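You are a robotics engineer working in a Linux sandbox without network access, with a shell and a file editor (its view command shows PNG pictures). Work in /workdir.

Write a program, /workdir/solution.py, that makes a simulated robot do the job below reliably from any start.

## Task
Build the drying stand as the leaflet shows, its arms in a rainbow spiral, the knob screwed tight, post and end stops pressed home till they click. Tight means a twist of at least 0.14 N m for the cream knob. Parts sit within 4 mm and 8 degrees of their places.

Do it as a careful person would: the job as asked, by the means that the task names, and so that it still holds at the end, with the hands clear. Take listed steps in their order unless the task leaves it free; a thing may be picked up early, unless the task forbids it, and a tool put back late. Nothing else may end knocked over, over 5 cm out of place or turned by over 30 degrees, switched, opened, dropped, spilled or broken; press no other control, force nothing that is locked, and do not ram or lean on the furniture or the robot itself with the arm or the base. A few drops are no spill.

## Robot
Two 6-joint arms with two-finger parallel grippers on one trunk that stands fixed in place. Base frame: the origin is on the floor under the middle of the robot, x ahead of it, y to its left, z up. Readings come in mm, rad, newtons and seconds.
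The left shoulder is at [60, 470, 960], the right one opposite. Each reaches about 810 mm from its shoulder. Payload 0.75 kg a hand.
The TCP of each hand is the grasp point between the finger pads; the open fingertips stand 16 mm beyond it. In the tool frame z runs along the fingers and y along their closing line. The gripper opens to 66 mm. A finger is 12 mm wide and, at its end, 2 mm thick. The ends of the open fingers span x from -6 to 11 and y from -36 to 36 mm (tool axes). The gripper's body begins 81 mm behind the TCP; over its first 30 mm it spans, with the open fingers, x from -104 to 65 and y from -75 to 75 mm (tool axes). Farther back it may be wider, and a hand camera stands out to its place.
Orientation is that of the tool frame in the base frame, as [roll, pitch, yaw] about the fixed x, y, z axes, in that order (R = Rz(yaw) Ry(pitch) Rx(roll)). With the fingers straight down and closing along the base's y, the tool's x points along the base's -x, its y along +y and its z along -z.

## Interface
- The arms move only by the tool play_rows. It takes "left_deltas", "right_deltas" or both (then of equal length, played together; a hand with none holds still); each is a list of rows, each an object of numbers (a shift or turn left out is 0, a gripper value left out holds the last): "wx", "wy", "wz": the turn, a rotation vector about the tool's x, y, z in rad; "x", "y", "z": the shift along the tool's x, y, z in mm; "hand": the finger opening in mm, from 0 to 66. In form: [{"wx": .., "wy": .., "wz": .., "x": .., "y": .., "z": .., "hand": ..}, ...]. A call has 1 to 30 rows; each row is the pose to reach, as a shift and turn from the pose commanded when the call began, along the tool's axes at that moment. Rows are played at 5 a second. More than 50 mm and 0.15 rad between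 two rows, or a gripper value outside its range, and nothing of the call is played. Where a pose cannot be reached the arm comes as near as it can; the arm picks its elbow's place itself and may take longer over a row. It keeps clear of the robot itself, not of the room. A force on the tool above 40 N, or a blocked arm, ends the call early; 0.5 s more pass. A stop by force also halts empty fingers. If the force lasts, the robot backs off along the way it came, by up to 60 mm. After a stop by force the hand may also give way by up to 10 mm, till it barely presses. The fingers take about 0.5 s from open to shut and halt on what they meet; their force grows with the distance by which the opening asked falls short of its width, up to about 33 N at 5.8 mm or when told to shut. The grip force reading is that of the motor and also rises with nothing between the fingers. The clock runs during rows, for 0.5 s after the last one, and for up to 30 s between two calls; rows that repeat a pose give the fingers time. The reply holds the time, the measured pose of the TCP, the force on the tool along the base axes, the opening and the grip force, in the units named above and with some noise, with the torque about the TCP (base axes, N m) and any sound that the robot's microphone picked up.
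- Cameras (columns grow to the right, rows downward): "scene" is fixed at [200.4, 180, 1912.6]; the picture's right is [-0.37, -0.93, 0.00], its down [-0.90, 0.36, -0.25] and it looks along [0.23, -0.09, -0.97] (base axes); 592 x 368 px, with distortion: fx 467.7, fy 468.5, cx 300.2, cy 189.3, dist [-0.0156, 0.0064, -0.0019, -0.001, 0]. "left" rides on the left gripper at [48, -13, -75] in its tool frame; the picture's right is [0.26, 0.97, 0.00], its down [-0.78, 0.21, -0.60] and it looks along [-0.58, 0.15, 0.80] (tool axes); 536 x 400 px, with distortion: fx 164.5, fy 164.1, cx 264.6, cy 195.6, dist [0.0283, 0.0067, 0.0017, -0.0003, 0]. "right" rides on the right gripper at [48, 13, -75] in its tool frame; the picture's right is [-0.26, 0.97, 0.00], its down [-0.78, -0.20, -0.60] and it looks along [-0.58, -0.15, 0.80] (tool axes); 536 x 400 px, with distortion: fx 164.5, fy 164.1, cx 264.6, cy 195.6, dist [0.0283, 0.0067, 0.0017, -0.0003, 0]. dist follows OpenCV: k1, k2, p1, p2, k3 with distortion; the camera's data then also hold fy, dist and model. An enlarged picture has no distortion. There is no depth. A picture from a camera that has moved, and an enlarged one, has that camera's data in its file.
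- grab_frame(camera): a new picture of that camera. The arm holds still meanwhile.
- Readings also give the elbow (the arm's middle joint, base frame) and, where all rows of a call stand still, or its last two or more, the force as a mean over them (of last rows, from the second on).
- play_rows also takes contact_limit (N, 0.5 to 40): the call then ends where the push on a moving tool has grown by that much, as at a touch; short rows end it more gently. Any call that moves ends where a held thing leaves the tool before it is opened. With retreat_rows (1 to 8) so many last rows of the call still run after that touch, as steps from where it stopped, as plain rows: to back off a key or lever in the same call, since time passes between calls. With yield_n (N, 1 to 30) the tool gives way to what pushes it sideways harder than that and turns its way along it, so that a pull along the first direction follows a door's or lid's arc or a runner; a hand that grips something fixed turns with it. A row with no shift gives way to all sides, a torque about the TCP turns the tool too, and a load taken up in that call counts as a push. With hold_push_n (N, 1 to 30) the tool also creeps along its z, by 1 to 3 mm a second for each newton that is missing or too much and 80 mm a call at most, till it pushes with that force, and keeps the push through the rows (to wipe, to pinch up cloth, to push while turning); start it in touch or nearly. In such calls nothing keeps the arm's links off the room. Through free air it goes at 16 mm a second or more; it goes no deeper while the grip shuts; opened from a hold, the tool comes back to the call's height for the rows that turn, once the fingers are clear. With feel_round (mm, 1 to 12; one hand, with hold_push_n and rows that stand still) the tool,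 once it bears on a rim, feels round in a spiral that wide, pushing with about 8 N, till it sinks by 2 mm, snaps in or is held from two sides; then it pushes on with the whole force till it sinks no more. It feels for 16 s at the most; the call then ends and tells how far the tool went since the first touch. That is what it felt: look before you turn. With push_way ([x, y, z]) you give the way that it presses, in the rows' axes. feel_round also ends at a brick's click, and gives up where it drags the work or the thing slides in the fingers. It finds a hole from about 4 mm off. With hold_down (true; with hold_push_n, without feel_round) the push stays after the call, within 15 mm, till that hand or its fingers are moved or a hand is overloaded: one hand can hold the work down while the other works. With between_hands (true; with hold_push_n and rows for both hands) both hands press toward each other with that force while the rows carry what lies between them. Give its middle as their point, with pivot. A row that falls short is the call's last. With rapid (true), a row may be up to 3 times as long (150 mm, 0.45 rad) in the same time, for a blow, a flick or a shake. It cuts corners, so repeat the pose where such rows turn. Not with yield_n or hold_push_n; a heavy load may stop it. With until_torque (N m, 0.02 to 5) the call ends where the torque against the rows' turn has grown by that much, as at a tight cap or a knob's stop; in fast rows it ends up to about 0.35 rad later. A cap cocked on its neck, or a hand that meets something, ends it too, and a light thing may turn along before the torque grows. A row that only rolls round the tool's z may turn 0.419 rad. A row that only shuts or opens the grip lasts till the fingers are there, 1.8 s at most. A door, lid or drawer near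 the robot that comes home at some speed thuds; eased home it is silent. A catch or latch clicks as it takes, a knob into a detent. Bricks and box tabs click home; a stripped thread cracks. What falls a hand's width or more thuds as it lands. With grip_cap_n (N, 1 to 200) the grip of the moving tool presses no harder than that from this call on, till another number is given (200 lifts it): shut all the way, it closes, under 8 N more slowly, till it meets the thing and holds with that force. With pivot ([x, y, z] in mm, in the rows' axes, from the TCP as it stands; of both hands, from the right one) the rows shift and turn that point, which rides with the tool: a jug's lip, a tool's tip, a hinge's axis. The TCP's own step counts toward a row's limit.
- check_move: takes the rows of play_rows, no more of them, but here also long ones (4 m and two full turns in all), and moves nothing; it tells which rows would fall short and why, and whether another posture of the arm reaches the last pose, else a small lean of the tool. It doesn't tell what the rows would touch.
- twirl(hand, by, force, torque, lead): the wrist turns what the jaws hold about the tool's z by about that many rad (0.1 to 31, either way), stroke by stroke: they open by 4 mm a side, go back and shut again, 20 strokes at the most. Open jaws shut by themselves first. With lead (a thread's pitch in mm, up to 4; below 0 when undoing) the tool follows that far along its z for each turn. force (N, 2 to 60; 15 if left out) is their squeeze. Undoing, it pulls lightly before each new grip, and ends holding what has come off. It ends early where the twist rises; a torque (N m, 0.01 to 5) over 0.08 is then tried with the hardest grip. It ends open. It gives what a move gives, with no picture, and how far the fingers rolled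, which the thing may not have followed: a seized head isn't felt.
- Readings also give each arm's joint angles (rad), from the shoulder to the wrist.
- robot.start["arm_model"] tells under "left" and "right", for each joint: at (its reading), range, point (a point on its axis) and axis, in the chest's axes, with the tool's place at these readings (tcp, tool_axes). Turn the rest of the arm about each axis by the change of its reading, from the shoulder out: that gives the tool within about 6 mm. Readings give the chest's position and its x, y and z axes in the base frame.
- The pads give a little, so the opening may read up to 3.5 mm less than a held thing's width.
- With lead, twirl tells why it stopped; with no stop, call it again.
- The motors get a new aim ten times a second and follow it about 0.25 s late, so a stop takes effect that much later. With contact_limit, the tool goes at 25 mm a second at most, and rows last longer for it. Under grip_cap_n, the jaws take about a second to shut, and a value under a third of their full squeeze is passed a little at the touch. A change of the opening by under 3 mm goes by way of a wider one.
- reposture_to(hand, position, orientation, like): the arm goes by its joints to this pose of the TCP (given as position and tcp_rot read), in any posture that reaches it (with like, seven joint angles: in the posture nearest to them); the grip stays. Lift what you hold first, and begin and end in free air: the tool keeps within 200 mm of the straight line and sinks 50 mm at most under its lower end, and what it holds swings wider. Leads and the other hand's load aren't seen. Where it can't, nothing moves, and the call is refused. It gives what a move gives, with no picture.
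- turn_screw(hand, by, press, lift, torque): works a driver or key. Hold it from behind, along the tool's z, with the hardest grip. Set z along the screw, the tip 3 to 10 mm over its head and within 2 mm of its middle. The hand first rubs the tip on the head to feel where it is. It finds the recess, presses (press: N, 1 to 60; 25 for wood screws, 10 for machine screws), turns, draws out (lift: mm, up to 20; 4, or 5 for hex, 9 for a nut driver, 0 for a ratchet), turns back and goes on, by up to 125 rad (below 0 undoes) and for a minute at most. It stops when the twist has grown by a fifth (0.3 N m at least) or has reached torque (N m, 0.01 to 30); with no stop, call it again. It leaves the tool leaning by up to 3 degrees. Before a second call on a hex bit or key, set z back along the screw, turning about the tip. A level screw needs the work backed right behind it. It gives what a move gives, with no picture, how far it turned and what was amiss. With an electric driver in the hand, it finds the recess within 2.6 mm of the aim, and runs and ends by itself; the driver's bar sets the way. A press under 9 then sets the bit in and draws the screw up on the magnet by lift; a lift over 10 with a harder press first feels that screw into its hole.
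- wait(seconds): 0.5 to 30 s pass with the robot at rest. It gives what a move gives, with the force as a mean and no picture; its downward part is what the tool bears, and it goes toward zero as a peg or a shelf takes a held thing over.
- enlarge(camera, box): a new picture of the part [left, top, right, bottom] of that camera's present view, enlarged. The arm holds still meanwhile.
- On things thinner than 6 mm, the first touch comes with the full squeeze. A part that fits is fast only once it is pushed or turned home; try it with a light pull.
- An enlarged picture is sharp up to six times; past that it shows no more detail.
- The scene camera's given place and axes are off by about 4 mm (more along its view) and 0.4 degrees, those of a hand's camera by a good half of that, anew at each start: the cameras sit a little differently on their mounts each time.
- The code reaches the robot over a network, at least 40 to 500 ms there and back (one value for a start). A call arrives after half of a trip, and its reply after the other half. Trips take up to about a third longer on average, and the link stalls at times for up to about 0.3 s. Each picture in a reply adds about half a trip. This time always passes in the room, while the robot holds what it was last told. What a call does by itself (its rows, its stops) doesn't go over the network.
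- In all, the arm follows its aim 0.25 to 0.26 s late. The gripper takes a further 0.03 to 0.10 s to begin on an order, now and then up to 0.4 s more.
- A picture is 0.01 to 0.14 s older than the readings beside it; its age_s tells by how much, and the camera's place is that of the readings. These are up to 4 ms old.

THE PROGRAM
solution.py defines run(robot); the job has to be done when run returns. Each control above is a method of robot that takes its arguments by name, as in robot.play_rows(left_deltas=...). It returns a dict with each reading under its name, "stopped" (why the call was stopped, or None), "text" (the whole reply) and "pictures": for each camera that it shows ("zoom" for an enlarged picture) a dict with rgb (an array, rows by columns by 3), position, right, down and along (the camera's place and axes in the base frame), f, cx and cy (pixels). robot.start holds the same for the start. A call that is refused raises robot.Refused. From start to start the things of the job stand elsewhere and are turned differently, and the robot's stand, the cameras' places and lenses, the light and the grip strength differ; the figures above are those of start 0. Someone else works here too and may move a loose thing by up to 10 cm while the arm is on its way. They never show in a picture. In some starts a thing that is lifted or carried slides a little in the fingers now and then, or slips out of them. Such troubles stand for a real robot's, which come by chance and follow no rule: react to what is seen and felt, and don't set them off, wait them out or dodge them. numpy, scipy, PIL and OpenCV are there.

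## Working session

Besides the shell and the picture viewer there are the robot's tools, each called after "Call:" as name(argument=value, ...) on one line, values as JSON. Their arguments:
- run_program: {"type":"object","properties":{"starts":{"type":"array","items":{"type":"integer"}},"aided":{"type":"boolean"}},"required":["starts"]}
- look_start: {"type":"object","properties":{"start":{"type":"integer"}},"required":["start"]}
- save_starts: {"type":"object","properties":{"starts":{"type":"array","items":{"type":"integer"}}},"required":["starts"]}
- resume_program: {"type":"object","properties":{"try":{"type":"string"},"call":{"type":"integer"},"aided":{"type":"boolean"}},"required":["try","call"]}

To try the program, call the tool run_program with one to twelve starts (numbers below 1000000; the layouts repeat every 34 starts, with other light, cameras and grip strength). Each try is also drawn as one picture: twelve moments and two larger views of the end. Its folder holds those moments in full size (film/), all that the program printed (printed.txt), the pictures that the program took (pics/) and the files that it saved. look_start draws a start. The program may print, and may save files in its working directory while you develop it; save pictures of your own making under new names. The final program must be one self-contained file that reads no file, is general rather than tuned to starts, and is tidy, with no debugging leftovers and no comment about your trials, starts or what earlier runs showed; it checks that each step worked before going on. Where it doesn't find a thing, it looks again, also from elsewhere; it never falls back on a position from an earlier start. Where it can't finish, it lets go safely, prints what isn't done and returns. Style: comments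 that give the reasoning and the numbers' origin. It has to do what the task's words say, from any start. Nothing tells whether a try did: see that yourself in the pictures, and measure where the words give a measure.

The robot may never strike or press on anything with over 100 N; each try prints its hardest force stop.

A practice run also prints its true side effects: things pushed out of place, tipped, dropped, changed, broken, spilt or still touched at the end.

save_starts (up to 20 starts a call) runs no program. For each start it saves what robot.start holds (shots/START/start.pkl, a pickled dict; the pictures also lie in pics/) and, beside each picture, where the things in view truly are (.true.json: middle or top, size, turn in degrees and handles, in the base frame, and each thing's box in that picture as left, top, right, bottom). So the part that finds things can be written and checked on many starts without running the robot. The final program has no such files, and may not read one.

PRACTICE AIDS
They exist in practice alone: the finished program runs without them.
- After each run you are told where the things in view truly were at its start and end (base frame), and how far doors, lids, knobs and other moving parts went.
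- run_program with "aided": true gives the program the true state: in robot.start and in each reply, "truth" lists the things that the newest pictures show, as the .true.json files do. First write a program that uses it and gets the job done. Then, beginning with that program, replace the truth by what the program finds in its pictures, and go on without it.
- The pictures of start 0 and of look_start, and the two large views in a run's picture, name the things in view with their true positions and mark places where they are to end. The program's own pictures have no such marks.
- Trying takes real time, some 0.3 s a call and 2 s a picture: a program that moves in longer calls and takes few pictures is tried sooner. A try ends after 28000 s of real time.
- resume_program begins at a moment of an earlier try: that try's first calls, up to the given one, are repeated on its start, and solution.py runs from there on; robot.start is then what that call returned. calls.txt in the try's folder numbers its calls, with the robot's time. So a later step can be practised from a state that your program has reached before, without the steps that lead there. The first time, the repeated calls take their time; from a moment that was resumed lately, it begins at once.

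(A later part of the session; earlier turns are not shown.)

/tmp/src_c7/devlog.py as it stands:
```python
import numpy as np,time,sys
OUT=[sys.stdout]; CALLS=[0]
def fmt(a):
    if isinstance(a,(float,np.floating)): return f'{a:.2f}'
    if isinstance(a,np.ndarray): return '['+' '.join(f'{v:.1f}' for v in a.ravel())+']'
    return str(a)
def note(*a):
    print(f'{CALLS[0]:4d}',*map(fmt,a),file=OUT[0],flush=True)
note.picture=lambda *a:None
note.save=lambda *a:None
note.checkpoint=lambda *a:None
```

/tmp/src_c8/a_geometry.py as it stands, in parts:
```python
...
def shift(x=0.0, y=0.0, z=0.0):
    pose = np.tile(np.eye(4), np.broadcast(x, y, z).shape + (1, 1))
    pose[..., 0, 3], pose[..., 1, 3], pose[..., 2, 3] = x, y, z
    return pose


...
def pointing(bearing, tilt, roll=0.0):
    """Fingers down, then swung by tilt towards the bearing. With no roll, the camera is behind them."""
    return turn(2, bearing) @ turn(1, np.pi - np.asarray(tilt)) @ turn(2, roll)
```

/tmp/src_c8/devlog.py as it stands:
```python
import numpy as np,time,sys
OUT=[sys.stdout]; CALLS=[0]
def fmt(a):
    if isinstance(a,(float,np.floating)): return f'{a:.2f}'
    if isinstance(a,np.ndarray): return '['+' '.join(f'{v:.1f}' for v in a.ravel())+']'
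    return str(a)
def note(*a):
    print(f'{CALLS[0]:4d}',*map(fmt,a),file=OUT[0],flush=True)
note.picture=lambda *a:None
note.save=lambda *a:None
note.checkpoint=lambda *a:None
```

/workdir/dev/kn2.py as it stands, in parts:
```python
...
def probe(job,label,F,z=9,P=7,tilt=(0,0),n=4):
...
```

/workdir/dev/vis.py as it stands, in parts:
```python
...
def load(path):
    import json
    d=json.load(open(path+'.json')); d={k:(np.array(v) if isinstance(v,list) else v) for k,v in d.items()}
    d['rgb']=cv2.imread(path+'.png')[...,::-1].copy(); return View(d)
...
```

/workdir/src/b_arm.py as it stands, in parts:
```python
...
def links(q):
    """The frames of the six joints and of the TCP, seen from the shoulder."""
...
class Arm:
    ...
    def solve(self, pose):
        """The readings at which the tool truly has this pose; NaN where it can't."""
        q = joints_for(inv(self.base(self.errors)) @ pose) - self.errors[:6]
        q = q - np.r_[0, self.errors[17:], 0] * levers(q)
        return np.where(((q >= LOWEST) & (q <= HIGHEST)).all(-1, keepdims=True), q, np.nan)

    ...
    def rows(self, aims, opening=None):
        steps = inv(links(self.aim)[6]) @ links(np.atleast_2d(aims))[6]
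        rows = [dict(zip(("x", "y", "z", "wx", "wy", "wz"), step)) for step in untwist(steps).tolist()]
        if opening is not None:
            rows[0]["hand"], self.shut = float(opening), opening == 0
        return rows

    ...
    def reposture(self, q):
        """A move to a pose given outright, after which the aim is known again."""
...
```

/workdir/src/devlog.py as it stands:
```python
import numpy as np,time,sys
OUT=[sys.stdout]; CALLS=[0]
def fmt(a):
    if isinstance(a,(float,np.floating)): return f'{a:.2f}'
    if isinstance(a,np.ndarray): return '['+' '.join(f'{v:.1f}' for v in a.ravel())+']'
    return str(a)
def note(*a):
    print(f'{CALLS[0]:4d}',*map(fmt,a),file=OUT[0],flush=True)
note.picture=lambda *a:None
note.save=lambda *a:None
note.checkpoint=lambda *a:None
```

```bash
cd /workdir; awk '/STEP orange/{f=1} f' runs/058_start6/log.txt | grep -v -E "move |settle|lookout" | cut -c1-170 | head -150
```

```text
 340 STEP orange
 340 fetch orange None ('left', np.float64(1.2))
 343   look_at orange 0.76 0.76 [0.8 -0.8 0.1] [0.4 -0.5 -0.0]
 345   look_at orange 0.73 0.71 [-0.1 0.0 0.1] [-0.1 1.8 -0.1]
 347   look_at orange 0.71 0.66 [0.1 -0.0 -0.0] [0.0 0.3 0.0]
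 348   closed 8.00
 350   hold orange 0.71 [1.0 0.0 0.2 -1.4 -0.6 -0.1] 8.00
 353   hold orange 0.75 [-0.3 -1.1 0.3 1.1 0.4 0.3] 7.80
 358   look_at orange 0.76 0.76 [1.3 -0.3 0.4] [-0.1 -0.7 0.1]
 358 fetch orange 0.71 None
 361   look_at orange 0.70 0.70 [0.2 0.6 0.3] [-0.4 0.0 0.1]
 363   look_at orange 0.66 0.64 [-0.2 0.0 0.0] [0.0 -0.0 0.0]
 366   look_at orange 0.65 0.66 [-0.1 0.0 -0.0] [0.1 -0.1 -0.0]
 367   closed 7.80
 369   hold orange 0.70 [0.7 -0.5 0.2 -0.2 0.0 0.1] 7.80
 370 CHECKPOINT orange held clock 608.10 real 598
 372   hold orange 0.74 [0.4 0.4 0.0 1.0 0.0 0.3] 7.80
 373   base 0.51 0.51 [-0.1 -0.1 -0.6] [-0.1 -0.1 -0.3]
 375   hold orange 0.73 [-0.1 0.0 -0.1 -0.1 0.1 0.0] 7.80
 376   base 0.55 0.52 [0.2 0.1 0.4] [-0.1 -0.1 -0.3]
 378    enter [1.4 1.5 4.7] [-0.7 -1.1 -0.9] [1.3 0.4 1.7]
 379    enter [-0.3 1.4 2.0] [-0.2 -1.9 -0.0] [-3.5 1.3 0.3]
 380    enter [-0.3 -1.1 0.8] [1.0 -0.8 -0.5] [-7.7 2.1 -2.9]
 381    enter [-0.0 -0.8 -1.7] [0.8 -0.1 -0.4] [-6.7 1.7 -1.7]
 382    enter [1.4 -0.5 -3.6] [0.3 0.3 -0.1] [-1.2 0.2 0.6]
 383    lower [2.0 -0.1 90.1] [-1.1 0.1 2.7] [9.0 -2.0 -0.6]
 384    lower [0.1 -0.4 76.5] [0.8 -0.1 -0.7] [3.7 -1.4 2.4]
 385    lower [0.1 -0.2 48.2] [-0.1 -0.2 -1.7] [-0.4 0.0 3.2]
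 386    lower [0.3 -0.1 9.7] [-0.3 -0.2 -1.4] [0.6 0.2 2.2]
 387    lower [0.3 -0.0 -0.4] [-0.1 -0.0 -2.6] [1.8 -1.2 6.7]
 391   look_at orange 0.59 0.59 [0.3 -0.2 3.2] [-1.2 -0.8 0.2]
 391   seated [0.7 -0.3 2.0 -0.7 -1.3 0.2]
 391 STEP yellow
 391 fetch yellow 0.66 None
 393   look_at yellow 0.76 0.76 [-0.2 -0.3 0.2] [-0.3 0.8 -0.0]
 395   look_at yellow 0.71 0.68 [0.1 0.1 -0.1] [0.2 -0.4 -0.0]
 397   look_at yellow 0.66 0.60 [0.1 0.1 -0.1] [0.1 -0.2 -0.0]
 398   closed 7.80
 400   hold yellow 0.74 [0.5 -0.6 0.7 0.6 -1.1 -0.1] 7.80
 401 CHECKPOINT yellow held clock 653.60 real 636
 403   hold yellow 0.76 [-0.7 0.2 -0.7 -0.3 0.5 0.1] 7.80
 404   base 0.51 0.51 [0.0 0.3 1.6] [-0.1 -0.0 -0.2]
 406   hold yellow 0.75 [0.4 0.3 -0.0 -0.1 -0.5 -0.0] 7.80
 407   base 0.61 0.60 [0.2 -0.0 -0.1] [-0.1 -0.0 -0.2]
 409    enter [1.1 0.2 4.5] [-0.6 0.1 -0.7] [0.8 -0.3 1.9]
 410    enter [0.8 0.2 2.4] [-0.7 0.1 -0.8] [0.4 -0.1 1.8]
 411    enter [0.3 0.1 0.0] [-0.5 0.1 -0.5] [-0.4 0.7 1.8]
 412    enter [-1.6 0.3 -2.9] [0.5 -0.2 -0.6] [-1.8 1.0 0.6]
 413    enter [1.3 -0.1 -4.2] [0.0 0.1 0.0] [-4.4 1.4 -0.4]
 414    lower [1.2 -0.0 75.4] [-0.6 -0.1 -1.7] [4.5 -0.1 0.6]
 415    lower [1.1 -0.1 62.3] [-0.6 -0.2 -1.9] [-0.1 -0.1 2.9]
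 416    lower [1.4 0.0 32.3] [-0.8 -0.2 -1.3] [-0.2 0.7 2.4]
 417    lower [1.8 -0.0 4.6] [-1.1 -0.4 -7.7] [-4.4 -2.1 16.5]
 418    lower [1.8 -0.5 4.4] [-1.7 -0.3 -7.6] [-4.9 1.5 13.7]
 419    lower [1.8 -0.6 4.2] [-0.9 0.3 -7.3] [-5.8 -1.1 14.0]
 420    lower [2.4 -1.4 4.3] [0.8 -0.7 -5.0] [-10.2 1.2 9.4]
 421    lower [2.3 -1.7 4.2] [-1.2 1.0 -7.3] [-7.4 -1.0 14.4]
 422 REPLY  heard: pop
 422 TROUBLE the yellow sticks on its way down
 424 CHECKPOINT yellow held clock 693.40 real 675
 426   hold yellow 0.76 [-0.8 -0.6 0.3 -0.8 1.5 -0.3] 7.80
 427   base 0.53 0.53 [2.8 -4.0 1.2] [0.3 0.6 -1.9]
 429   hold yellow 0.77 [0.1 0.1 0.5 0.1 -0.3 0.1] 7.80
 430   base 0.51 0.41 [2.9 -4.4 -0.2] [0.3 0.6 -1.9]
 432    enter [0.5 -0.5 3.4] [-0.2 0.4 -0.8] [0.4 0.0 1.7]
 433    enter [0.1 0.1 0.7] [-0.5 0.3 -0.5] [-0.9 0.1 0.0]
 434    enter [-0.0 0.2 -0.6] [-0.4 0.1 -1.0] [-0.3 -1.2 1.8]
 435    enter [0.2 0.2 -3.0] [-0.3 0.4 -0.4] [1.2 0.0 1.4]
 436    enter [-0.2 0.4 -5.2] [-0.4 0.5 -0.5] [-1.4 0.6 1.9]
 437    lower [0.4 -0.4 73.7] [0.1 0.7 -0.1] [2.3 -0.2 0.8]
 438    lower [0.4 -0.7 59.9] [0.4 0.7 -0.2] [0.3 -0.5 1.8]
 439    lower [0.5 -0.5 29.2] [-0.0 -0.2 0.0] [0.7 -0.7 1.6]
 440 REPLY  heard: snap
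 440    lower [-0.2 2.2 3.2] [0.4 -2.4 -6.3] [-3.6 0.7 16.3]
 444   look_at yellow 0.67 0.67 [-2.0 3.1 -0.0] [-1.2 2.7 -0.5]
 444   seated [-0.3 4.3 2.7 0.5 2.9 -0.5]
 444 STEP green
 444 fetch green None ('left', np.float64(0.8))
 447   look_at green 0.81 0.81 [-0.1 -0.3 0.7] [1.6 -0.5 -0.1]
 449   look_at green 0.81 0.82 [0.0 -0.1 -0.1] [-2.1 -0.1 0.1]
 451   look_at green 0.81 0.80 [0.0 -0.0 -0.1] [-0.1 0.0 0.0]
 452   closed 7.80
 454   hold green 0.80 [-0.1 0.0 0.1 -0.1 0.1 0.1] 7.80
 456   hold green 0.85 [0.8 0.6 0.2 -1.3 0.0 -0.1] 7.80
 461   look_at green 0.76 0.76 [1.4 -0.5 -0.3] [-0.9 -1.5 -0.0]
 461 fetch green 0.77 None
 464   look_at green 0.83 0.83 [-0.8 0.1 1.0] [0.6 2.3 -0.1]
 466   look_at green 0.80 0.79 [0.1 0.0 -0.2] [0.1 0.0 -0.0]
 470   look_at green 0.78 0.76 [0.0 -0.1 -0.0] [0.0 -0.3 -0.0]
 471   closed 8.00
 473   hold green 0.75 [-0.1 0.7 0.5 0.6 -0.5 0.0] 8.00
 474 CHECKPOINT green held clock 774.70 real 742
 477   hold green 0.74 [0.1 -1.0 -0.9 -0.5 0.7 0.3] 7.80
 478   base 0.65 0.65 [0.8 -1.4 -0.2] [-0.1 -0.0 -0.0]
 480   hold green 0.75 [0.3 -0.1 -0.2 -0.4 0.0 0.0] 7.80
 481   base 0.63 0.62 [0.7 -1.6 -0.3] [-0.1 -0.0 -0.0]
 483    enter [0.1 0.6 5.2] [-0.0 -0.7 -1.5] [1.1 0.2 1.7]
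 484    enter [0.1 0.3 4.1] [-0.1 -0.8 -3.1] [0.1 0.3 2.0]
 485    enter [-0.5 0.2 -0.1] [-0.1 -0.2 -0.8] [-2.4 0.6 0.1]
 486    enter [0.6 1.0 -3.1] [0.0 0.0 0.0] [-2.3 0.1 -1.1]
 487    enter [0.9 0.5 -3.6] [-0.0 -0.0 -0.4] [0.3 0.5 1.1]
 488    lower [0.4 0.1 58.5] [-0.3 -0.2 -1.4] [3.4 -0.7 1.7]
 489    lower [-0.1 0.5 45.8] [0.3 -0.4 -1.3] [-1.2 2.0 2.5]
 490    lower [0.1 0.9 16.1] [-0.2 -0.5 -0.7] [-1.9 1.1 2.8]
 491    lower [0.3 0.8 0.5] [-0.3 -0.5 -3.5] [0.0 1.0 8.2]
 495   look_at green 0.75 0.75 [0.6 1.3 0.5] [-1.4 0.3 -0.7]
 495   seated [1.0 -0.0 1.8 0.4 1.4 -0.7]
 495 STEP blue
 495 fetch blue 0.07 None
 498   look_at blue 0.79 0.79 [0.7 0.1 0.5] [-0.4 0.2 -0.1]
 500   look_at blue 0.76 0.75 [0.0 0.1 -0.0] [-0.1 0.3 -0.0]
 509   look_at blue 0.75 0.73 [0.1 -0.0 0.0] [0.0 0.2 0.0]
 510   closed 7.80
 512   hold blue 0.76 [0.3 1.1 0.4 2.1 -0.1 0.5] 7.80
 513 CHECKPOINT blue held clock 830.30 real 790
 516   hold blue 0.79 [0.9 -1.1 -0.1 -1.4 0.0 -0.1] 7.80
 517   base 0.56 0.56 [0.4 -0.7 2.1] [-0.0 -0.1 -0.2]
 519   hold blue 0.79 [-0.1 -0.1 0.0 0.0 -0.1 -0.1] 7.80
 520   base 0.53 0.51 [0.8 -1.1 -0.1] [-0.0 -0.1 -0.2]
 522    enter [-4.1 1.6 19.0] [2.6 -1.2 -9.9] [0.2 -0.9 2.1]
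 523 TROUBLE the blue doesn't go in
 524 CHECKPOINT blue held clock 848.90 real 807
 526   hold blue 0.77 [0.2 -0.2 0.4 -0.0 0.0 0.1] 7.80
 527   base 0.54 0.54 [0.6 -0.5 0.9] [-0.0 -0.0 -0.6]
 529   hold blue 0.77 [0.2 0.3 -0.1 0.0 -0.0 0.0] 7.80
 530   base 0.60 0.61 [0.8 -1.1 -1.0] [-0.0 -0.0 -0.6]
 532    enter [-1.8 -0.1 6.6] [0.9 -0.2 -3.5] [0.1 -1.2 2.2]
 533    enter [-0.7 0.1 3.3] [0.9 -0.2 -2.6] [-5.9 0.3 -1.9]
 534    enter [0.1 0.3 2.2] [1.0 -0.2 -3.4] [-3.4 0.6 -0.1]
 535    enter [-0.3 0.1 -0.5] [0.3 -0.1 -3.4] [-3.6 0.4 -1.6]
 536    enter [0.6 0.1 -0.6] [0.2 -0.1 -5.5] [-1.3 0.6 1.1]
 537 TROUBLE the blue doesn't go in
 539 CHECKPOINT blue held clock 868.40 real 824
 541   hold blue 0.77 [-0.2 -0.3 -0.0 -0.0 0.0 0.0] 7.80
 542   base 0.52 0.52 [0.4 -0.4 1.6] [-0.1 -0.1 -0.5]
 544   hold blue 0.78 [0.0 -0.0 -0.2 -0.1 -0.1 -0.1] 7.80
 545   base 0.58 0.59 [0.6 -1.1 -0.9] [-0.1 -0.1 -0.5]
 547    enter [-1.5 -0.6 5.9] [0.9 0.4 -2.5] [0.5 0.1 2.0]
 548    enter [-0.5 0.8 2.9] [1.0 0.0 -1.9] [-5.0 -0.5 -2.2]
 549    enter [-0.4 0.5 1.7] [1.5 -0.1 -2.7] [-3.5 0.1 -1.5]
 550    enter [0.5 0.6 -0.2] [1.3 -0.7 -2.8] [-5.0 0.6 -0.2]
 551    enter [-1.9 0.5 -3.5] [-0.1 -0.7 -4.6] [-0.2 -0.3 1.7]
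 552    lower [-3.4 0.7 39.2] [0.0 0.3 0.0] [6.3 -0.3 -0.8]
 553    lower [-4.5 0.7 27.6] [-0.6 0.1 -6.5] [4.0 -0.9 2.0]
 554 REPLY stopped in row 7 (right hand): the force on the tool changed by as much as was asked
 555 TROUBLE the right hand was stopped: stopped in row 7 (right hand): the force on the tool changed by as much as was asked; the commanded pose now lies on the row's li
 557 CHECKPOINT blue held clock 893.20 real 849
 559   hold blue 0.40 [-0.9 -0.7 2.1 -0.8 -8.4 0.9] 7.80
 560   base 0.54 0.54 [0.5 -0.8 0.3] [-0.2 -0.1 -0.4]
 562   hold blue 0.62 [-3.0 -0.3 1.4 -0.2 -2.8 -0.3] 7.80
```

```bash
cd /workdir; awk '$1>=511 && $1<=640' runs/058_start6/log.txt | grep -v -E "settle|lookout|look_at" | cut -c1-150 | head -90; python3 - <<'E'
import pickle,numpy as np
for n in (517,520,527,530,545):
    d=pickle.load(open(f'runs/058_start6/ov/{n:04d}.pkl','rb')); print(n,np.round(d[3]['q']*180/np.pi))
E
```

```text
 511    move right 6 [-38.5 155.2 -45.0 -1.4 -64.2 -3.1] bias [-0.4 0.7 -2.8 2.1 2.7 0.5] [2.3 3.5 -2.5]
 512   hold blue 0.76 [0.3 1.1 0.4 2.1 -0.1 0.5] 7.80
 513 CHECKPOINT blue held clock 830.30 real 790
 515    move right 31 [39.9 39.1 72.2 -45.1 -71.5 53.6] bias [-0.4 12.7 -14.8 1.6 -9.3 -0.8] [0.6 -0.2 1.9]
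 516   hold blue 0.79 [0.9 -1.1 -0.1 -1.4 0.0 -0.1] 7.80
 517   base 0.56 0.56 [0.4 -0.7 2.1] [-0.0 -0.1 -0.2]
 518    move right 3 [24.9 9.2 62.3 -34.0 -66.8 51.6] bias [11.6 24.7 -2.8 -10.4 -21.3 11.2] [6.9 -1.8 1.1]
 519   hold blue 0.79 [-0.1 -0.1 0.0 0.0 -0.1 -0.1] 7.80
 520   base 0.53 0.51 [0.8 -1.1 -0.1] [-0.0 -0.1 -0.2]
 521    move right 7 [16.8 32.9 31.4 -18.9 -51.0 47.1] bias [21.5 24.7 9.2 -22.4 -33.3 23.2] [6.6 -1.2 0.9]
 522    move right 7 [6.0 33.4 7.4 -7.4 -29.2 40.5] bias [28.3 36.7 21.2 -30.0 -45.3 35.2] [0.2 -0.9 2.1]
 522    enter [-4.1 1.6 19.0] [2.6 -1.2 -9.9] [0.2 -0.9 2.1]
 523    move right 1 [0.8 2.8 5.7 -5.5 -26.9 15.6] bias [30.7 48.7 24.1 -32.9 -57.0 47.2] [-0.2 -0.1 -3.4]
 523 TROUBLE the blue doesn't go in
 524 CHECKPOINT blue held clock 848.90 real 807
 525    move right 8 [-4.8 15.9 14.9 -2.8 -17.6 8.8] bias [30.7 48.7 24.1 -32.9 -57.0 47.2] [0.4 -0.6 1.1]
 526   hold blue 0.77 [0.2 -0.2 0.4 -0.0 0.0 0.1] 7.80
 527   base 0.54 0.54 [0.6 -0.5 0.9] [-0.0 -0.0 -0.6]
 528    move right 8 [4.8 4.3 -4.4 -6.9 -3.6 15.8] bias [28.8 55.0 30.1 -34.1 -64.0 50.7] [0.6 0.3 1.5]
 529   hold blue 0.77 [0.2 0.3 -0.1 0.0 -0.0 0.0] 7.80
 530   base 0.60 0.61 [0.8 -1.1 -1.0] [-0.0 -0.0 -0.6]
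 531    move right 6 [6.4 7.4 1.6 -4.7 -10.8 20.3] bias [30.7 56.7 28.4 -36.8 -65.4 57.1] [6.3 -0.7 0.3]
 532    move right 3 [0.1 8.7 -1.0 2.0 -6.8 2.8] bias [33.3 59.7 29.0 -38.7 -69.8 65.2] [0.1 -1.2 2.2]
 532    enter [-1.8 -0.1 6.6] [0.9 -0.2 -3.5] [0.1 -1.2 2.2]
 533    enter [-0.7 0.1 3.3] [0.9 -0.2 -2.6] [-5.9 0.3 -1.9]
 534    enter [0.1 0.3 2.2] [1.0 -0.2 -3.4] [-3.4 0.6 -0.1]
 535    enter [-0.3 0.1 -0.5] [0.3 -0.1 -3.4] [-3.6 0.4 -1.6]
 536    enter [0.6 0.1 -0.6] [0.2 -0.1 -5.5] [-1.3 0.6 1.1]
 537    move right 3 [-0.2 2.7 3.0 1.1 -4.0 2.8] bias [33.3 59.7 28.6 -38.7 -72.5 66.3] [0.3 -0.2 -3.7]
 537 TROUBLE the blue doesn't go in
 538    move right 4 [0.9 -2.8 12.9 -1.5 -10.8 1.4] bias [33.3 59.7 28.6 -38.7 -72.5 66.3] [0.4 0.8 -3.4]
 539 CHECKPOINT blue held clock 868.40 real 824
 540    move right 3 [-10.7 8.6 -15.3 1.7 11.8 -9.9] bias [33.3 59.7 33.8 -38.7 -76.8 66.3] [-6.0 0.2 -2.1]
 541   hold blue 0.77 [-0.2 -0.3 -0.0 -0.0 0.0 0.0] 7.80
 542   base 0.52 0.52 [0.4 -0.4 1.6] [-0.1 -0.1 -0.5]
 543    move right 8 [1.7 -7.2 6.8 0.1 -0.3 4.0] bias [29.0 63.1 27.7 -38.7 -72.1 62.4] [0.5 0.1 1.6]
 544   hold blue 0.78 [0.0 -0.0 -0.2 -0.1 -0.1 -0.1] 7.80
 545   base 0.58 0.59 [0.6 -1.1 -0.9] [-0.1 -0.1 -0.5]
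 546    move right 6 [6.3 0.2 3.5 1.0 -5.0 9.8] bias [29.6 60.2 30.4 -38.7 -72.2 64.0] [5.6 -1.3 0.4]
 547    move right 3 [1.2 6.2 -0.3 2.3 -6.2 5.0] bias [32.2 60.3 31.8 -38.3 -74.2 67.9] [0.5 0.1 2.0]
 547    enter [-1.5 -0.6 5.9] [0.9 0.4 -2.5] [0.5 0.1 2.0]
 548    enter [-0.5 0.8 2.9] [1.0 0.0 -1.9] [-5.0 -0.5 -2.2]
 549    enter [-0.4 0.5 1.7] [1.5 -0.1 -2.7] [-3.5 0.1 -1.5]
 550    enter [0.5 0.6 -0.2] [1.3 -0.7 -2.8] [-5.0 0.6 -0.2]
 551    enter [-1.9 0.5 -3.5] [-0.1 -0.7 -4.6] [-0.2 -0.3 1.7]
 552    move right 3 [-2.0 6.9 -8.7 3.1 0.5 1.1] bias [32.2 60.3 31.6 -38.3 -76.7 67.9] [6.3 -0.3 -0.8]
 552    lower [-3.4 0.7 39.2] [0.0 0.3 0.0] [6.3 -0.3 -0.8]
 553    move right 3 [-1.9 19.0 -17.9 3.2 10.0 -1.0] bias [32.2 60.3 31.6 -38.3 -76.7 67.9] [4.0 -0.9 2.0]
 553    lower [-4.5 0.7 27.6] [-0.6 0.1 -6.5] [4.0 -0.9 2.0]
 554 REPLY stopped in row 7 (right hand): the force on the tool changed by as much as was asked
 554    move right 6 [-2.7 57.6 -2.2 -1.6 -25.7 -2.2] bias [32.2 60.3 31.6 -38.3 -76.7 67.9] [-3.4 0.3 2.3]
 555    move right 8 [-0.1 -14.5 10.8 5.9 -5.8 -0.8] bias [32.2 60.3 31.6 -38.3 -76.7 67.9] [0.0 -0.2 -3.8]
 555 TROUBLE the right hand was stopped: stopped in row 7 (right hand): the force on the tool changed by as much as was asked; the commanded pose now 
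 556    move right 4 [2.8 -13.8 22.6 4.3 -9.7 -0.1] bias [32.2 60.3 31.6 -38.3 -76.7 67.9] [-3.4 0.4 -2.4]
 557 CHECKPOINT blue held clock 893.20 real 849
 558    move right 3 [-3.7 -13.1 -2.1 1.9 1.8 -11.9] bias [32.2 60.3 40.6 -38.3 -80.5 67.9] [-6.0 0.2 -2.3]
 559   hold blue 0.40 [-0.9 -0.7 2.1 -0.8 -8.4 0.9] 7.80
 560   base 0.54 0.54 [0.5 -0.8 0.3] [-0.2 -0.1 -0.4]
 561    move right 8 [-0.1 -19.5 5.5 4.0 5.1 -3.1] bias [30.7 55.1 39.8 -37.5 -79.8 63.1] [0.9 -0.1 1.4]
 562   hold blue 0.62 [-3.0 -0.3 1.4 -0.2 -2.8 -0.3] 7.80
 563   base 0.59 0.55 [0.6 -1.0 -0.4] [-0.2 -0.1 -0.4]
 564    move right 7 [-1.9 -8.1 4.7 14.2 -2.0 -3.1] bias [30.7 47.3 42.0 -35.9 -77.8 61.9] [7.0 -1.7 -0.1]
 565    move right 2 [-1.9 -2.5 2.3 9.0 -6.2 -3.4] bias [29.9 47.3 42.0 -30.2 -78.6 60.6] [4.9 0.8 0.3]
 565    enter [-1.0 -1.3 3.3] [0.6 0.7 0.6] [4.9 0.8 0.3]
 566    enter [0.6 0.3 0.6] [0.6 0.8 0.5] [-3.6 0.3 -0.4]
 567    enter [-0.9 0.4 -3.3] [-0.1 1.2 0.1] [1.7 -0.5 1.9]
 568    enter [-1.3 0.5 -5.6] [0.6 1.1 0.5] [-3.6 0.9 -0.9]
 569    move right 3 [-1.8 0.5 -12.2 2.2 6.6 -2.4] bias [29.9 47.3 42.9 -26.6 -81.1 60.6] [5.6 -1.1 -0.4]
 569    lower [-2.8 0.6 33.7] [-0.5 -0.0 0.1] [5.6 -1.1 -0.4]
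 570    move right 3 [-1.9 8.6 -12.4 2.4 5.9 -5.2] bias [29.9 47.3 42.9 -26.6 -81.1 60.6] [2.6 -0.4 3.3]
 570    lower [-3.7 0.6 19.8] [-0.6 0.2 -3.4] [2.6 -0.4 3.3]
 571    move right 5 [-0.4 29.3 -7.2 1.9 3.8 -8.6] bias [29.9 47.3 42.9 -26.6 -81.1 60.6] [6.2 -1.0 14.7]
 571    lower [-2.0 -0.4 6.8] [-1.2 0.8 -11.9] [6.2 -1.0 14.7]
 572    move right 2 [-4.4 26.7 -7.0 -2.1 1.7 -6.3] bias [29.9 47.3 42.9 -26.6 -81.1 60.6] [-1.7 -0.2 12.5]
 572    lower [-1.3 1.7 5.9] [0.5 -0.2 -9.0] [-1.7 -0.2 12.5]
 573    move right 3 [1.3 23.4 -5.2 10.7 -6.2 -5.7] bias [29.9 47.3 42.9 -26.6 -81.1 60.6] [-0.9 -1.1 11.6]
 573    lower [-2.9 -1.9 5.2] [2.1 2.0 -8.2] [-0.9 -1.1 11.6]
 574    move right 4 [-14.3 24.7 -6.6 -6.5 5.5 -4.7] bias [29.9 47.3 42.9 -26.6 -81.1 60.6] [0.7 2.7 11.3]
 574    lower [-0.2 5.9 5.1] [-0.8 -3.7 -8.3] [0.7 2.7 11.3]
 575    move right 5 [12.2 24.2 -11.3 15.8 -6.6 -0.8] bias [29.9 47.3 42.9 -26.6 -81.1 60.6] [2.0 -5.1 16.6]
 575    lower [-5.0 -4.7 3.9] [0.9 5.0 -9.7] [2.0 -5.1 16.6]
 576 REPLY stopped in row 9 (right hand): the held thing left the tool
 576    move right 11 [-2.0 -19.2 -58.1 4.4 73.9 -0.7] bias [29.9 47.3 42.9 -26.6 -81.1 60.6] [1.8 0.2 1.3]
 576 TROUBLE the blue sticks on its way down
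 577    move right 5 [31.5 -23.9 28.0 -26.8 8.2 26.0] bias [29.9 47.3 42.9 -26.6 -81.1 60.6] [0.9 -0.8 -1.6]
 580    move right 21 [2.2 -28.8 23.2 -4.1 -18.1 -16.6] bias [41.9 37.8 54.1 -37.3 -77.8 71.0] [-5.1 1.8 -3.1]
 582 on stand blue 0.73 [-1.3 0.7 19.4 0.0 0.1 -0.0]
 583    move right 19 [0.1 18.1 -16.3 -8.7 11.1 16.2] bias [42.8 26.2 63.4 -39.0 -85.0 64.4] [5.4 -1.2 0.6]
 585    move right 4 [-5.6 15.6 -24.3 -2.6 8.1 9.4] bias [42.8 33.5 56.8 -42.4 -80.6 70.9] [2.4 -0.6 1.8]
 587    move right 5 [-3.5 32.7 -21.2 -3.9 3.9 14.0] bias [42.8 33.5 47.1 -42.4 -77.3 70.9] [1.3 0.1 2.5]
517 [-9. 16. 73.  9. 96. 10.]
520 [-15.  14.  80.   7.  94.   3.]
527 [-5. 18. 76.  5. 94. 14.]
530 [-13.  15.  83.   4.  91.   7.]
545 [-13.  15.  82.   4.  91.   7.]
```

```bash
cd /workdir; awk '$1>=495 && $1<=515' runs/058_start6/log.txt | cut -c1-170; python3 - <<'E'
import pickle,numpy as np,sys
sys.path[:0]=['/workdir/dev','/workdir/src']
from j_stand import *
for n in (498,500,509,512):
    d=pickle.load(open(f'runs/058_start6/ov/{n:04d}.pkl','rb')); q=d[3]['q']; print(n,np.round(q*180/np.pi),(shift(*SHOULDER['right'])@links(q)[6])[:3,3].round(),[ (SHOULDER['right']+f[:3,3]).round() for f in links(q)[2:4]])
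E
grep -h "move " runs/058_*/log.txt | python3 -c "
import sys,re,numpy as np
n=0
for l in sys.stdin:
    v=np.array(re.findall(r'\[(.*?)\]',l)[0].split(),float); n+=1
    if np.abs(v).max()>45: print(l.strip()[:90])
print(n)" | head -50
```

```text
 495   look_at green 0.75 0.75 [0.6 1.3 0.5] [-1.4 0.3 -0.7]
 495   seated [1.0 -0.0 1.8 0.4 1.4 -0.7]
 495 STEP blue
 495 fetch blue 0.07 None
 497    move right 32 [3.7 4.3 -4.3 -0.1 4.3 5.4] bias [-1.9 -2.0 -1.1 1.9 -0.7 -0.2] [0.6 0.7 1.7]
 498   look_at blue 0.79 0.79 [0.7 0.1 0.5] [-0.4 0.2 -0.1]
 499    move right 4 [-2.3 2.4 -4.1 0.7 4.2 -3.9] bias [-0.4 -0.3 -2.8 1.8 1.0 2.0] [0.2 -0.2 1.7]
 500   look_at blue 0.76 0.75 [0.0 0.1 -0.0] [-0.1 0.3 -0.0]
 501    move right 5 [-8.7 29.7 -1.6 -3.5 -29.7 -3.8] bias [-0.4 0.7 -2.8 2.1 2.7 0.5] [-0.6 -0.2 1.9]
 501    settle [2.6 -0.9 -10.6]
 502    settle [1.9 -0.5 -9.8]
 503    settle [1.9 -0.4 -9.7]
 504    settle [1.9 -0.4 -9.6]
 505    settle [1.8 -0.3 -9.6]
 506    settle [1.8 -0.2 -9.5]
 507    settle [1.8 -0.2 -9.4]
 509   look_at blue 0.75 0.73 [0.1 -0.0 0.0] [0.0 0.2 0.0]
 510   closed 7.80
 511    move right 6 [-38.5 155.2 -45.0 -1.4 -64.2 -3.1] bias [-0.4 0.7 -2.8 2.1 2.7 0.5] [2.3 3.5 -2.5]
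 512   hold blue 0.76 [0.3 1.1 0.4 2.1 -0.1 0.5] 7.80
 513 CHECKPOINT blue held clock 830.30 real 790
 513   lookout [27.5 -47.6 12.0]
 513   lookout [55.0 0.0 12.0]
 515    move right 31 [39.9 39.1 72.2 -45.1 -71.5 53.6] bias [-0.4 12.7 -14.8 1.6 -9.3 -0.8] [0.6 -0.2 1.9]
498 [ 63.  19. 116.  -8.  51. -47.] [ 240. -168.  819.] [array([ 130., -335., 1225.]), array([ 229., -143., 1016.])]
500 [ 62.  24. 117.  -9.  45. -45.] [ 241. -173.  782.] [array([ 141., -315., 1211.]), array([ 230., -146.,  980.])]
509 [ 62.  26. 117.  -9.  43. -45.] [ 242. -178.  764.] [array([ 148., -306., 1203.]), array([ 233., -149.,  961.])]
512 [ 64.   9. 121.  -8.  53. -46.] [ 223. -189.  852.] [array([ 108., -372., 1246.]), array([ 207., -168., 1050.])]
112    move left 9 [-78.6 -10.1 -5.1 -19.6 -1.3 7.8] bias [2.5 4.2 -4.8 -2.8 1.0 5.0] [13.
141    move right 6 [-57.6 -7.8 4.6 -16.4 7.7 5.6] bias [1.9 3.4 -3.8 -1.3 3.0 4.3] [5.5 1
155    move right 26 [-54.7 -9.5 3.4 -16.0 -1.5 -1.9] bias [2.9 0.2 -4.7 -1.1 3.9 6.0] [4.
139    move left 14 [-69.1 -16.9 2.5 -20.3 -4.3 17.1] bias [2.9 1.3 -2.9 -0.6 -1.2 3.4] [1
140    move right 10 [-52.9 -6.1 3.4 -15.6 12.0 0.7] bias [-1.6 -0.1 -4.5 4.1 2.8 -3.9] [2
270    move left 28 [26.7 36.5 82.5 -589.7 45.8 732.3] bias [2.4 -1.3 -4.1 -3.2 -1.8 5.0] 
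133    move left 26 [-45.3 -8.7 -19.5 -7.0 -7.8 -3.0] bias [0.2 1.1 0.2 1.8 -2.8 -3.7] [-2
123    move right 26 [-49.4 -6.1 3.7 -16.9 3.9 12.6] bias [0.2 0.7 1.7 1.5 -1.7 -0.4] [5.3
126    move left 23 [-60.7 -14.8 1.0 -9.1 -16.3 -6.5] bias [2.4 3.8 -5.2 -1.1 0.4 1.7] [0.
511    move right 6 [-38.5 155.2 -45.0 -1.4 -64.2 -3.1] bias [-0.4 0.7 -2.8 2.1 2.7 0.5] [
515    move right 31 [39.9 39.1 72.2 -45.1 -71.5 53.6] bias [-0.4 12.7 -14.8 1.6 -9.3 -0.8
518    move right 3 [24.9 9.2 62.3 -34.0 -66.8 51.6] bias [11.6 24.7 -2.8 -10.4 -21.3 11.2
521    move right 7 [16.8 32.9 31.4 -18.9 -51.0 47.1] bias [21.5 24.7 9.2 -22.4 -33.3 23.2
554    move right 6 [-2.7 57.6 -2.2 -1.6 -25.7 -2.2] bias [32.2 60.3 31.6 -38.3 -76.7 67.9
576    move right 11 [-2.0 -19.2 -58.1 4.4 73.9 -0.7] bias [29.9 47.3 42.9 -26.6 -81.1 60.
594    move right 4 [-3.8 45.4 -12.0 11.8 6.6 11.7] bias [42.8 33.5 47.1 -42.4 -77.3 70.9]
595    move right 4 [-3.9 46.7 -13.2 -9.0 8.8 -5.8] bias [42.8 33.5 47.1 -42.4 -77.3 70.9]
610    move right 14 [-42.0 97.8 -95.9 15.4 30.0 -27.3] bias [42.8 42.8 44.7 -48.9 -75.2 8
612    move right 6 [-39.1 84.1 -97.8 3.0 37.1 -4.3] bias [30.8 54.8 32.7 -48.9 -63.3 71.1
613    move right 11 [-29.2 71.1 -82.5 5.9 13.9 -5.6] bias [18.8 66.8 20.7 -48.9 -51.3 71.
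615    move right 6 [-20.3 72.7 -68.4 2.5 4.3 -8.2] bias [18.8 66.8 20.7 -48.9 -51.3 71.1]
618    move right 11 [53.2 -65.0 55.3 -5.1 -34.0 40.2] bias [18.8 78.8 20.7 -48.9 -49.5 71
2186
```

```bash
cd /workdir; awk '$1>=262 && $1<=300' runs/058_start3/log.txt | cut -c1-170 | head -50; ls runs/058_start6/film | head -20
```

```text
 262    move left 4 [-0.6 9.1 -13.3 -12.9 1.6 16.5] bias [2.4 -1.4 2.3 2.7 -2.5 -2.3] [-5.9 6.3 3.3]
 263   look_at sleeve 0.63 0.53 [-0.3 -0.0 0.2] [0.0 -0.1 -7.5]
 264    move left 5 [-2.2 4.4 -1.4 5.9 -1.1 -4.8] bias [2.4 2.2 -3.0 -2.5 -1.8 4.3] [-5.6 5.1 3.5]
 264    settle [-1.1 -1.2 -2.2]
 265    settle [-1.2 -0.1 -0.3]
 266   look_at sleeve 0.65 0.69 [-0.7 0.0 0.1] [-0.2 -0.3 8.9]
 267   closed 23.80
 268    move left 6 [-0.7 -8.7 -2.8 -1.9 -0.0 1.8] bias [2.4 2.2 -3.0 -2.5 -1.8 4.3] [5.1 -5.8 -5.0]
 269   hold sleeve 0.77 [-1.3 -1.5 2.2 0.0 0.6 -0.3] 23.50
 270 REPLY stopped in row 24 (left hand): the held thing left the tool
 270    move left 28 [26.7 36.5 82.5 -589.7 45.8 732.3] bias [2.4 -1.3 -4.1 -3.2 -1.8 5.0] [-1.2 1.6 -2.2]
 270 TROUBLE the sleeve slipped from the fingers
 271    move left 20 [21.6 8.6 25.0 -13.1 -26.5 13.2] bias [2.4 -1.3 -4.1 -3.2 -1.8 5.0] [3.6 1.2 1.6]
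 272    move right 21 [-5.4 5.5 3.5 1.2 -10.3 -0.8] bias [3.6 -2.5 1.7 -3.2 0.9 2.7] [-6.9 -7.9 -0.2]
 275    move right 19 [2.8 -11.9 5.3 0.4 -3.8 -0.0] bias [1.4 -0.3 3.1 -2.7 -3.2 2.4] [7.9 6.0 -2.3]
 278    move right 27 [-1.1 -0.7 8.4 4.7 -0.2 -5.5] bias [2.5 -5.1 5.2 -2.5 -4.8 2.4] [-1.3 -0.5 1.2]
 280 found sleeve 0.72 [525.3 58.8 748.1] 89.97
 280 fetch sleeve None ('left', np.float64(4.1))
 281    move right 22 [2.7 0.3 7.1 2.6 0.7 5.5] bias [2.1 -5.4 5.2 -0.7 -4.8 0.2] [3.8 -1.3 1.8]
 282    move left 17 [-3.5 -2.5 -2.1 -11.2 -1.6 6.4] bias [11.0 2.1 5.9 -8.5 -12.4 10.3] [-4.9 3.1 1.0]
 283   look_at sleeve 0.83 0.83 [-0.3 -0.7 -0.3] [-0.2 0.1 0.3]
 284    move left 4 [-2.1 2.5 -10.7 -10.2 8.0 3.1] bias [9.6 1.1 5.1 -12.9 -13.1 12.9] [-5.0 2.6 2.5]
 285   look_at sleeve 0.81 0.83 [-0.0 -0.0 -0.0] [-0.1 0.4 -0.1]
 286    move left 5 [-0.7 2.6 -6.7 -12.9 4.1 3.7] bias [8.8 2.1 0.8 -17.0 -9.9 12.9] [-5.2 3.0 2.1]
 286    settle [0.1 -2.6 0.9]
 287    settle [-0.4 1.0 -0.2]
 288   look_at sleeve 0.74 0.69 [0.1 -0.0 -0.2] [-0.0 0.0 0.0]
 289   closed 23.20
 290    move left 6 [0.7 -9.8 2.7 -9.0 -4.6 10.7] bias [8.8 2.1 0.8 -17.0 -9.9 12.9] [5.3 -2.9 -2.5]
 291   hold sleeve 0.82 [0.9 0.7 -0.4 0.4 -0.6 -0.7] 23.20
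 293    move left 43 [-2.5 5.6 -3.6 -3.4 23.3 3.5] bias [8.8 -1.8 1.9 -20.6 -11.7 17.2] [-3.9 3.1 1.9]
 294   hold sleeve 0.81 [0.9 -0.9 0.8 0.1 1.0 -0.2] 23.20
 295    move left 4 [-1.7 4.1 -2.5 -3.5 12.3 2.6] bias [8.8 0.5 0.5 -22.0 -2.4 18.6] [-4.4 3.0 3.0]
 296    move left 4 [-1.7 6.4 -5.6 4.7 9.4 -9.2] bias [8.8 2.1 -0.5 -23.4 2.5 19.6] [-3.7 3.7 3.0]
 298    move left 6 [-3.1 -8.9 5.6 0.3 7.1 0.2] bias [8.8 2.1 -0.5 -23.4 2.5 19.6] [4.5 -2.4 -4.0]
 299   look_at sleeve 0.78 0.78 [2.7 2.7 -0.5] [-1.2 -0.3 -1.8]
 299 fetch sleeve 2.08 None
 300    move left 29 [16.3 4.6 19.5 11.2 -27.3 -1.5] bias [7.5 -1.5 1.7 -23.3 5.3 19.6] [3.8 1.5 1.3]
00_0s.png
01_37s.png
02_90s.png
03_132s.png
04_168s.png
05_241s.png
06_301s.png
07_417s.png
08_527s.png
09_727s.png
10_858s.png
11_989s.png
```

View /workdir/runs/058_start6/film.png

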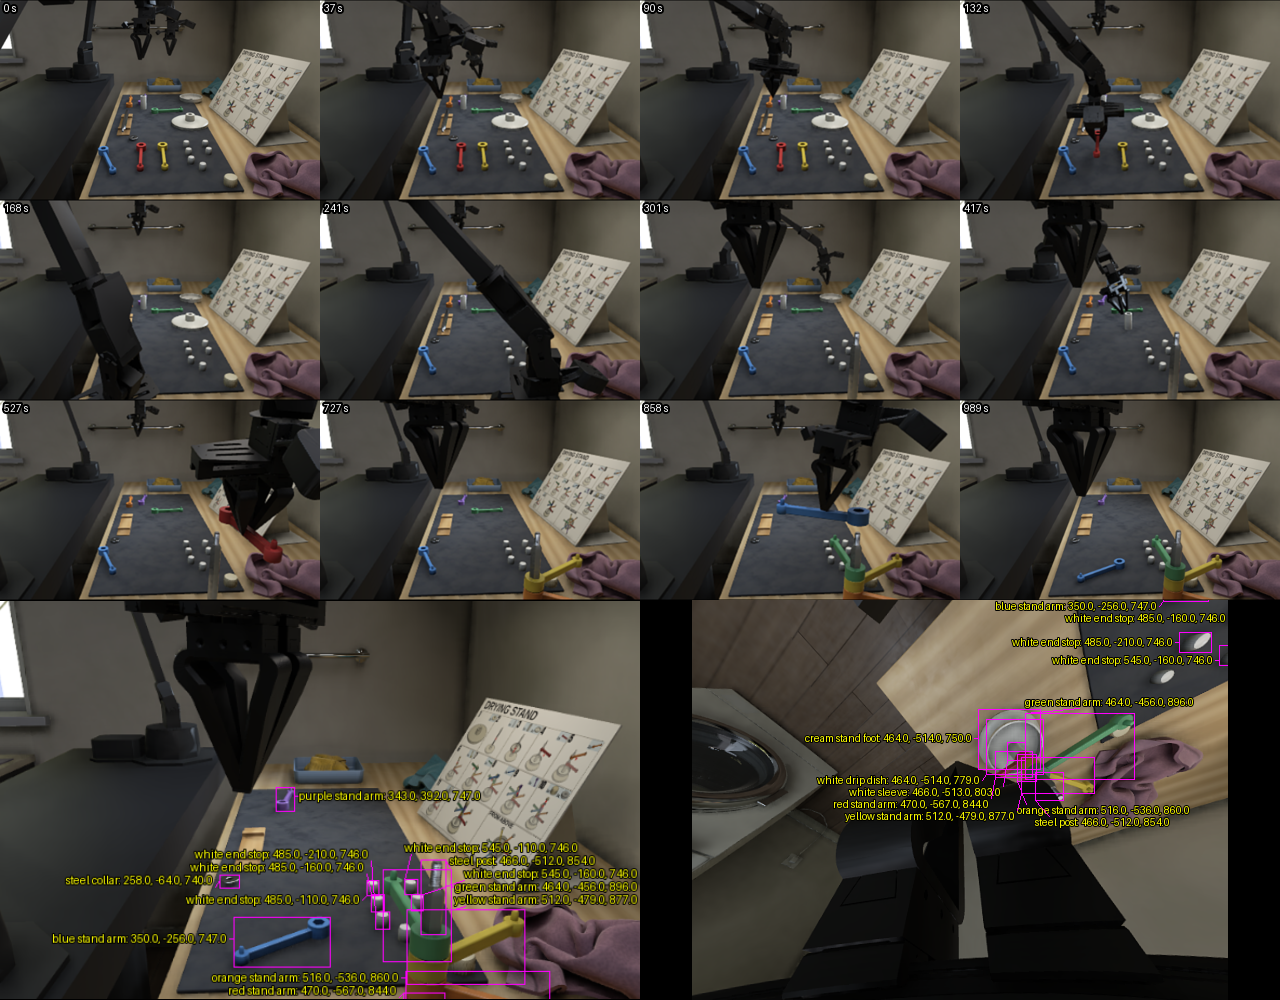

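```bash
cd /workdir; grep -n -A42 "^class Scenery" src/c_shapes.py; sed -n 1,60p src/f_world.py
```

```text
196:class Scenery(Shape):
197-    """Room round the mat that other things may take up, in the mat's frame. Low things lie 20 mm
198-    or more behind it, a tray stands left of it, and the leaflet leans back by over 20 degrees."""
199-
200-    def __init__(self):
201-        super().__init__()
202-        self.block(100, 50, (300, -420), (300, 480)).block(100, 60, (-50, 575), (150, 575))
203-        for rise in range(50, 330, 55):
204-            self.block(100, rise + 55, *[(310 + 0.36 * rise, y) for y in (-130, 190)])
205-        self.gaps = []  # places in that room where parts were found: there the fingers may go
206-
207-    def distance(self, points):
208-        return np.max([super().distance(points), *(90 - np.linalg.norm(points - gap, axis=-1) for gap in self.gaps)], axis=0)
from e_finding import *

# ------------------------------------------------------ what lies where
FLAT, FLIPPED, LYING = np.eye(4), turn(0, np.pi), turn(1, np.pi / 2)
# The ways a thing may lie: its pose over the floor, the height of its clearest outline from
# above, and the headings to try (degrees: step and range). The first way is the usual one.
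RESTS = {
    "foot": [(FLAT, 10, 1, 1)],
    "dish": [(FLAT, 20, 1, 1), (shift(z=18) @ FLIPPED, 14, 1, 1)],
    "arm": [(FLAT, 14, 3, 360), (shift(z=19) @ FLIPPED, 20, 3, 360), (shift(z=13) @ turn(0, np.pi / 2), 20, 3, 360)],
    "cradle": [(FLAT, 3, 1.5, 180)],
    "post": [(shift(z=7) @ LYING, 14, 2, 360)],
    "sleeve": [(FLAT, 60, 1, 1), (shift(z=13) @ LYING, 14, 6, 180)],
    "knob": [(FLAT, 20, 1, 1), (shift(z=16.5) @ LYING, 14, 10, 360)],
    "collar": [(FLAT, 10, 1, 1)],
    "stop": [(FLAT, 20, 1, 1), (shift(z=9.5) @ LYING, 10, 10, 360)],
}
IN_CRADLE = shift(-100.3, 0, 18.6) @ LYING
STOPS = [f"{colour} arm's stop" for colour in HUES]
SURE = 0.55  # share of a part's outline that must lie on edges for it to be found
SEEN = 0.4  # and for it to count as being where it was expected; anything else gives about 0.2


class Part:
    def __init__(self, name, kind):
        self.name, self.kind = name, kind
        self.pose, self.state = None, "lost"  # or "loose", "held", "fitted"

    @property
    def shape(self):
        return SHAPES[self.kind]

    @property
    def middle(self):
        return carry(self.pose, self.shape.middle)[0]


def refine(views, things, frame, spread, search=None, others=(), rounds=6):
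    """Fit one motion to all the things (shape, pose); spread and search are along the frame's axes.
    Returns the motion, and the share of the outlines on edges in all pictures and in the last."""
    cameras = inv(np.array([view.pose() for view in views]))[:, None]
    shapes, poses = zip(*things, *others)
    poses, moving = np.array(poses), np.arange(len(poses))[:, None, None] < len(things)
    back = np.linalg.inv(frame)  # in full, or rounding errors would grow from fit to fit

    def motion(x):
        return frame @ twist(x) @ back

    x, hits, counts = fit(views, shapes, lambda x: cameras @ np.where(moving, motion(x) @ poses, poses),
                          np.array(spread, float), search, rounds, wanted=len(things))
    return motion(x), hits.sum() / max(counts.sum(), 25), hits[-1].sum() / max(counts[-1].sum(), 25)


def best_of(views, things, motions, frame, spread, search, others=()):
    """Refine the things' pose after each of these motions, till one fits well. Earlier ones are likelier."""
    best = FLAT, -1, -1
    for start in motions:
        motion, share, last = refine(views, [(shape, start @ pose) for shape, pose in things], start @ frame,
                                     spread, search, others)
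        if share > best[1] + 0.06:
```

```bash
cd /workdir; cat > dev/script.py <<'E'
from harness import *
FROM='058'
def script(job):
    R=job.right; r=job.robot; out=[]
    for y in (-178,-330,-470,-620):
      R.reposture(R.solve(shift(420,y,900)@pointing(0,0)))
      for z in (745,800):
        for b in range(0,360,45):
          for t in (0,25,-25):
            if z==800 and (t or y!=-178): continue
            poses=shift(np.arange(400,160,-10.),y,z)@pointing(b*DEG,t*DEG)
            q=R.solve(poses); ok=np.isfinite(q).all(1)
            if ok.sum()<2: continue
            try: rep=r.check_move(right_deltas=R.rows(q[ok]))
            except Exception as e: note('EXC',e); continue
            out.append((y,z,b,t,q[ok],rep['text']))
    pickle.dump(out,open('probe.pkl','wb')); pickle.dump({k:v for k,v in r.start.items() if k!='pictures'},open('start.pkl','wb'))
E
```

```text
(no output)
```

Call:
run_program(starts=[6])

```text
start 6: the program ran to its end; ended at 23 s after 96 calls; force stops 0; side effects: none; picture: runs/066_start6/film.png
truly, at the start (base frame, mm): cream stand foot middle [526.0, 80.0, 756.0], turned 105.0 degrees; white drip dish middle [582.0, 406.0, 745.0], turned -84.0 degrees; white sleeve middle [346.0, 274.0, 766.0], turned -20.0 degrees; red stand arm middle [345.0, -180.0, 747.0], turned -90.0 degrees; orange stand arm middle [280.0, 360.0, 747.0], turned 90.0 degrees; yellow stand arm middle [410.0, -180.0, 747.0], turned -90.0 degrees; green stand arm middle [450.0, 221.0, 747.0], turned 6.0 degrees; blue stand arm middle [253.0, -196.0, 747.0], turned -69.0 degrees; purple stand arm middle [343.0, 392.0, 747.0], turned 81.0 degrees; steel collar middle [317.0, -50.0, 740.0], turned 110.0 degrees; steel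 post middle [280.0, 83.0, 755.0], turned 177.0 degrees; white end stop middle [485.0, -110.0, 746.0], turned -90.0 degrees; white end stop middle [485.0, -160.0, 746.0], turned -90.0 degrees; white end stop middle [485.0, -210.0, 746.0], turned -90.0 degrees; white end stop middle [545.0, -110.0, 746.0], turned -90.0 degrees; white end stop middle [545.0, -160.0, 746.0], turned -90.0 degrees
truly, at the end (base frame, mm): cream stand foot middle [526.0, 80.0, 756.0], turned 105.0 degrees; white drip dish middle [582.0, 406.0, 745.0], turned -84.0 degrees; white sleeve middle [346.0, 274.0, 766.0], turned -20.0 degrees; red stand arm middle [345.0, -180.0, 747.0], turned -90.0 degrees; orange stand arm middle [280.0, 360.0, 747.0], turned 90.0 degrees; yellow stand arm middle [410.0, -180.0, 747.0], turned -90.0 degrees; green stand arm middle [450.0, 221.0, 747.0], turned 6.0 degrees; blue stand arm middle [253.0, -196.0, 747.0], turned -69.0 degrees; purple stand arm middle [343.0, 392.0, 747.0], turned 81.0 degrees; steel collar middle [317.0, -50.0, 740.0], turned 110.0 degrees; steel post middle [280.0, 83.0, 755.0], turned 177.0 degrees; cream knob middle [564.0, -315.0, 747.0], turned -130.0 degrees; black work mat middle [410.0, 90.0, 733.0], turned -90.0 degrees; yellow sock middle [455.0, 644.0, 755.0], its own corners (two of the hem, then the upper outer ends) [[477.0, 672.0, 737.0], [448.0, 596.0, 738.0], [461.0, 597.0, 746.0], [399.0, 619.0, 752.0]], the middle of its top edge [452.0, 670.0, 762.0], 31% lying open; teal towel middle [741.0, 479.0, 755.0], its own corners [[809.0, 496.0, 733.0], [734.0, 574.0, 733.0], [665.0, 495.0, 754.0], [828.0, 410.0, 736.0]], 21% lying open; post rest middle [280.0, 90.0, 742.0], turned -90.0 degrees
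```

```bash
cd /workdir; d=$(ls -d runs/*_start6 | tail -1); tail -3 $d/log.txt | cut -c1-300; python3 - <<E
import pickle
o=pickle.load(open('$d/probe.pkl','rb')); print(len(o))
for k in (0,3,9): print(o[k][:4],len(o[k][4]),o[k][5][:900]); print()
E
```

```text
  43 REFUSED check_move row 16 goes too far
  43 EXC row 16 goes too far
  96 END real 48 clock 19.00
87
(-178, 745, 0, 0) 24 right hand would fall short: row 17, 18, 19, 20, 21, 22, 23, 24 (row 17: the arm would meet the robot's body; short by 4.0 mm and 0.0 rad; no clear posture reaches the last pose from here)

(-178, 745, 45, 0) 24 right hand would fall short: row 18, 19, 20, 21, 22, 23, 24 (row 18: the arm would meet the robot's body; short by 12.0 mm and 0.0 rad; no clear posture reaches the last pose from here)

(-178, 745, 135, 25) 24 right hand would fall short: row 20, 21, 22, 23, 24 (row 20: the arm would meet the robot's body; short by 11.0 mm and 0.0 rad; no clear posture reaches the last pose from here)
```

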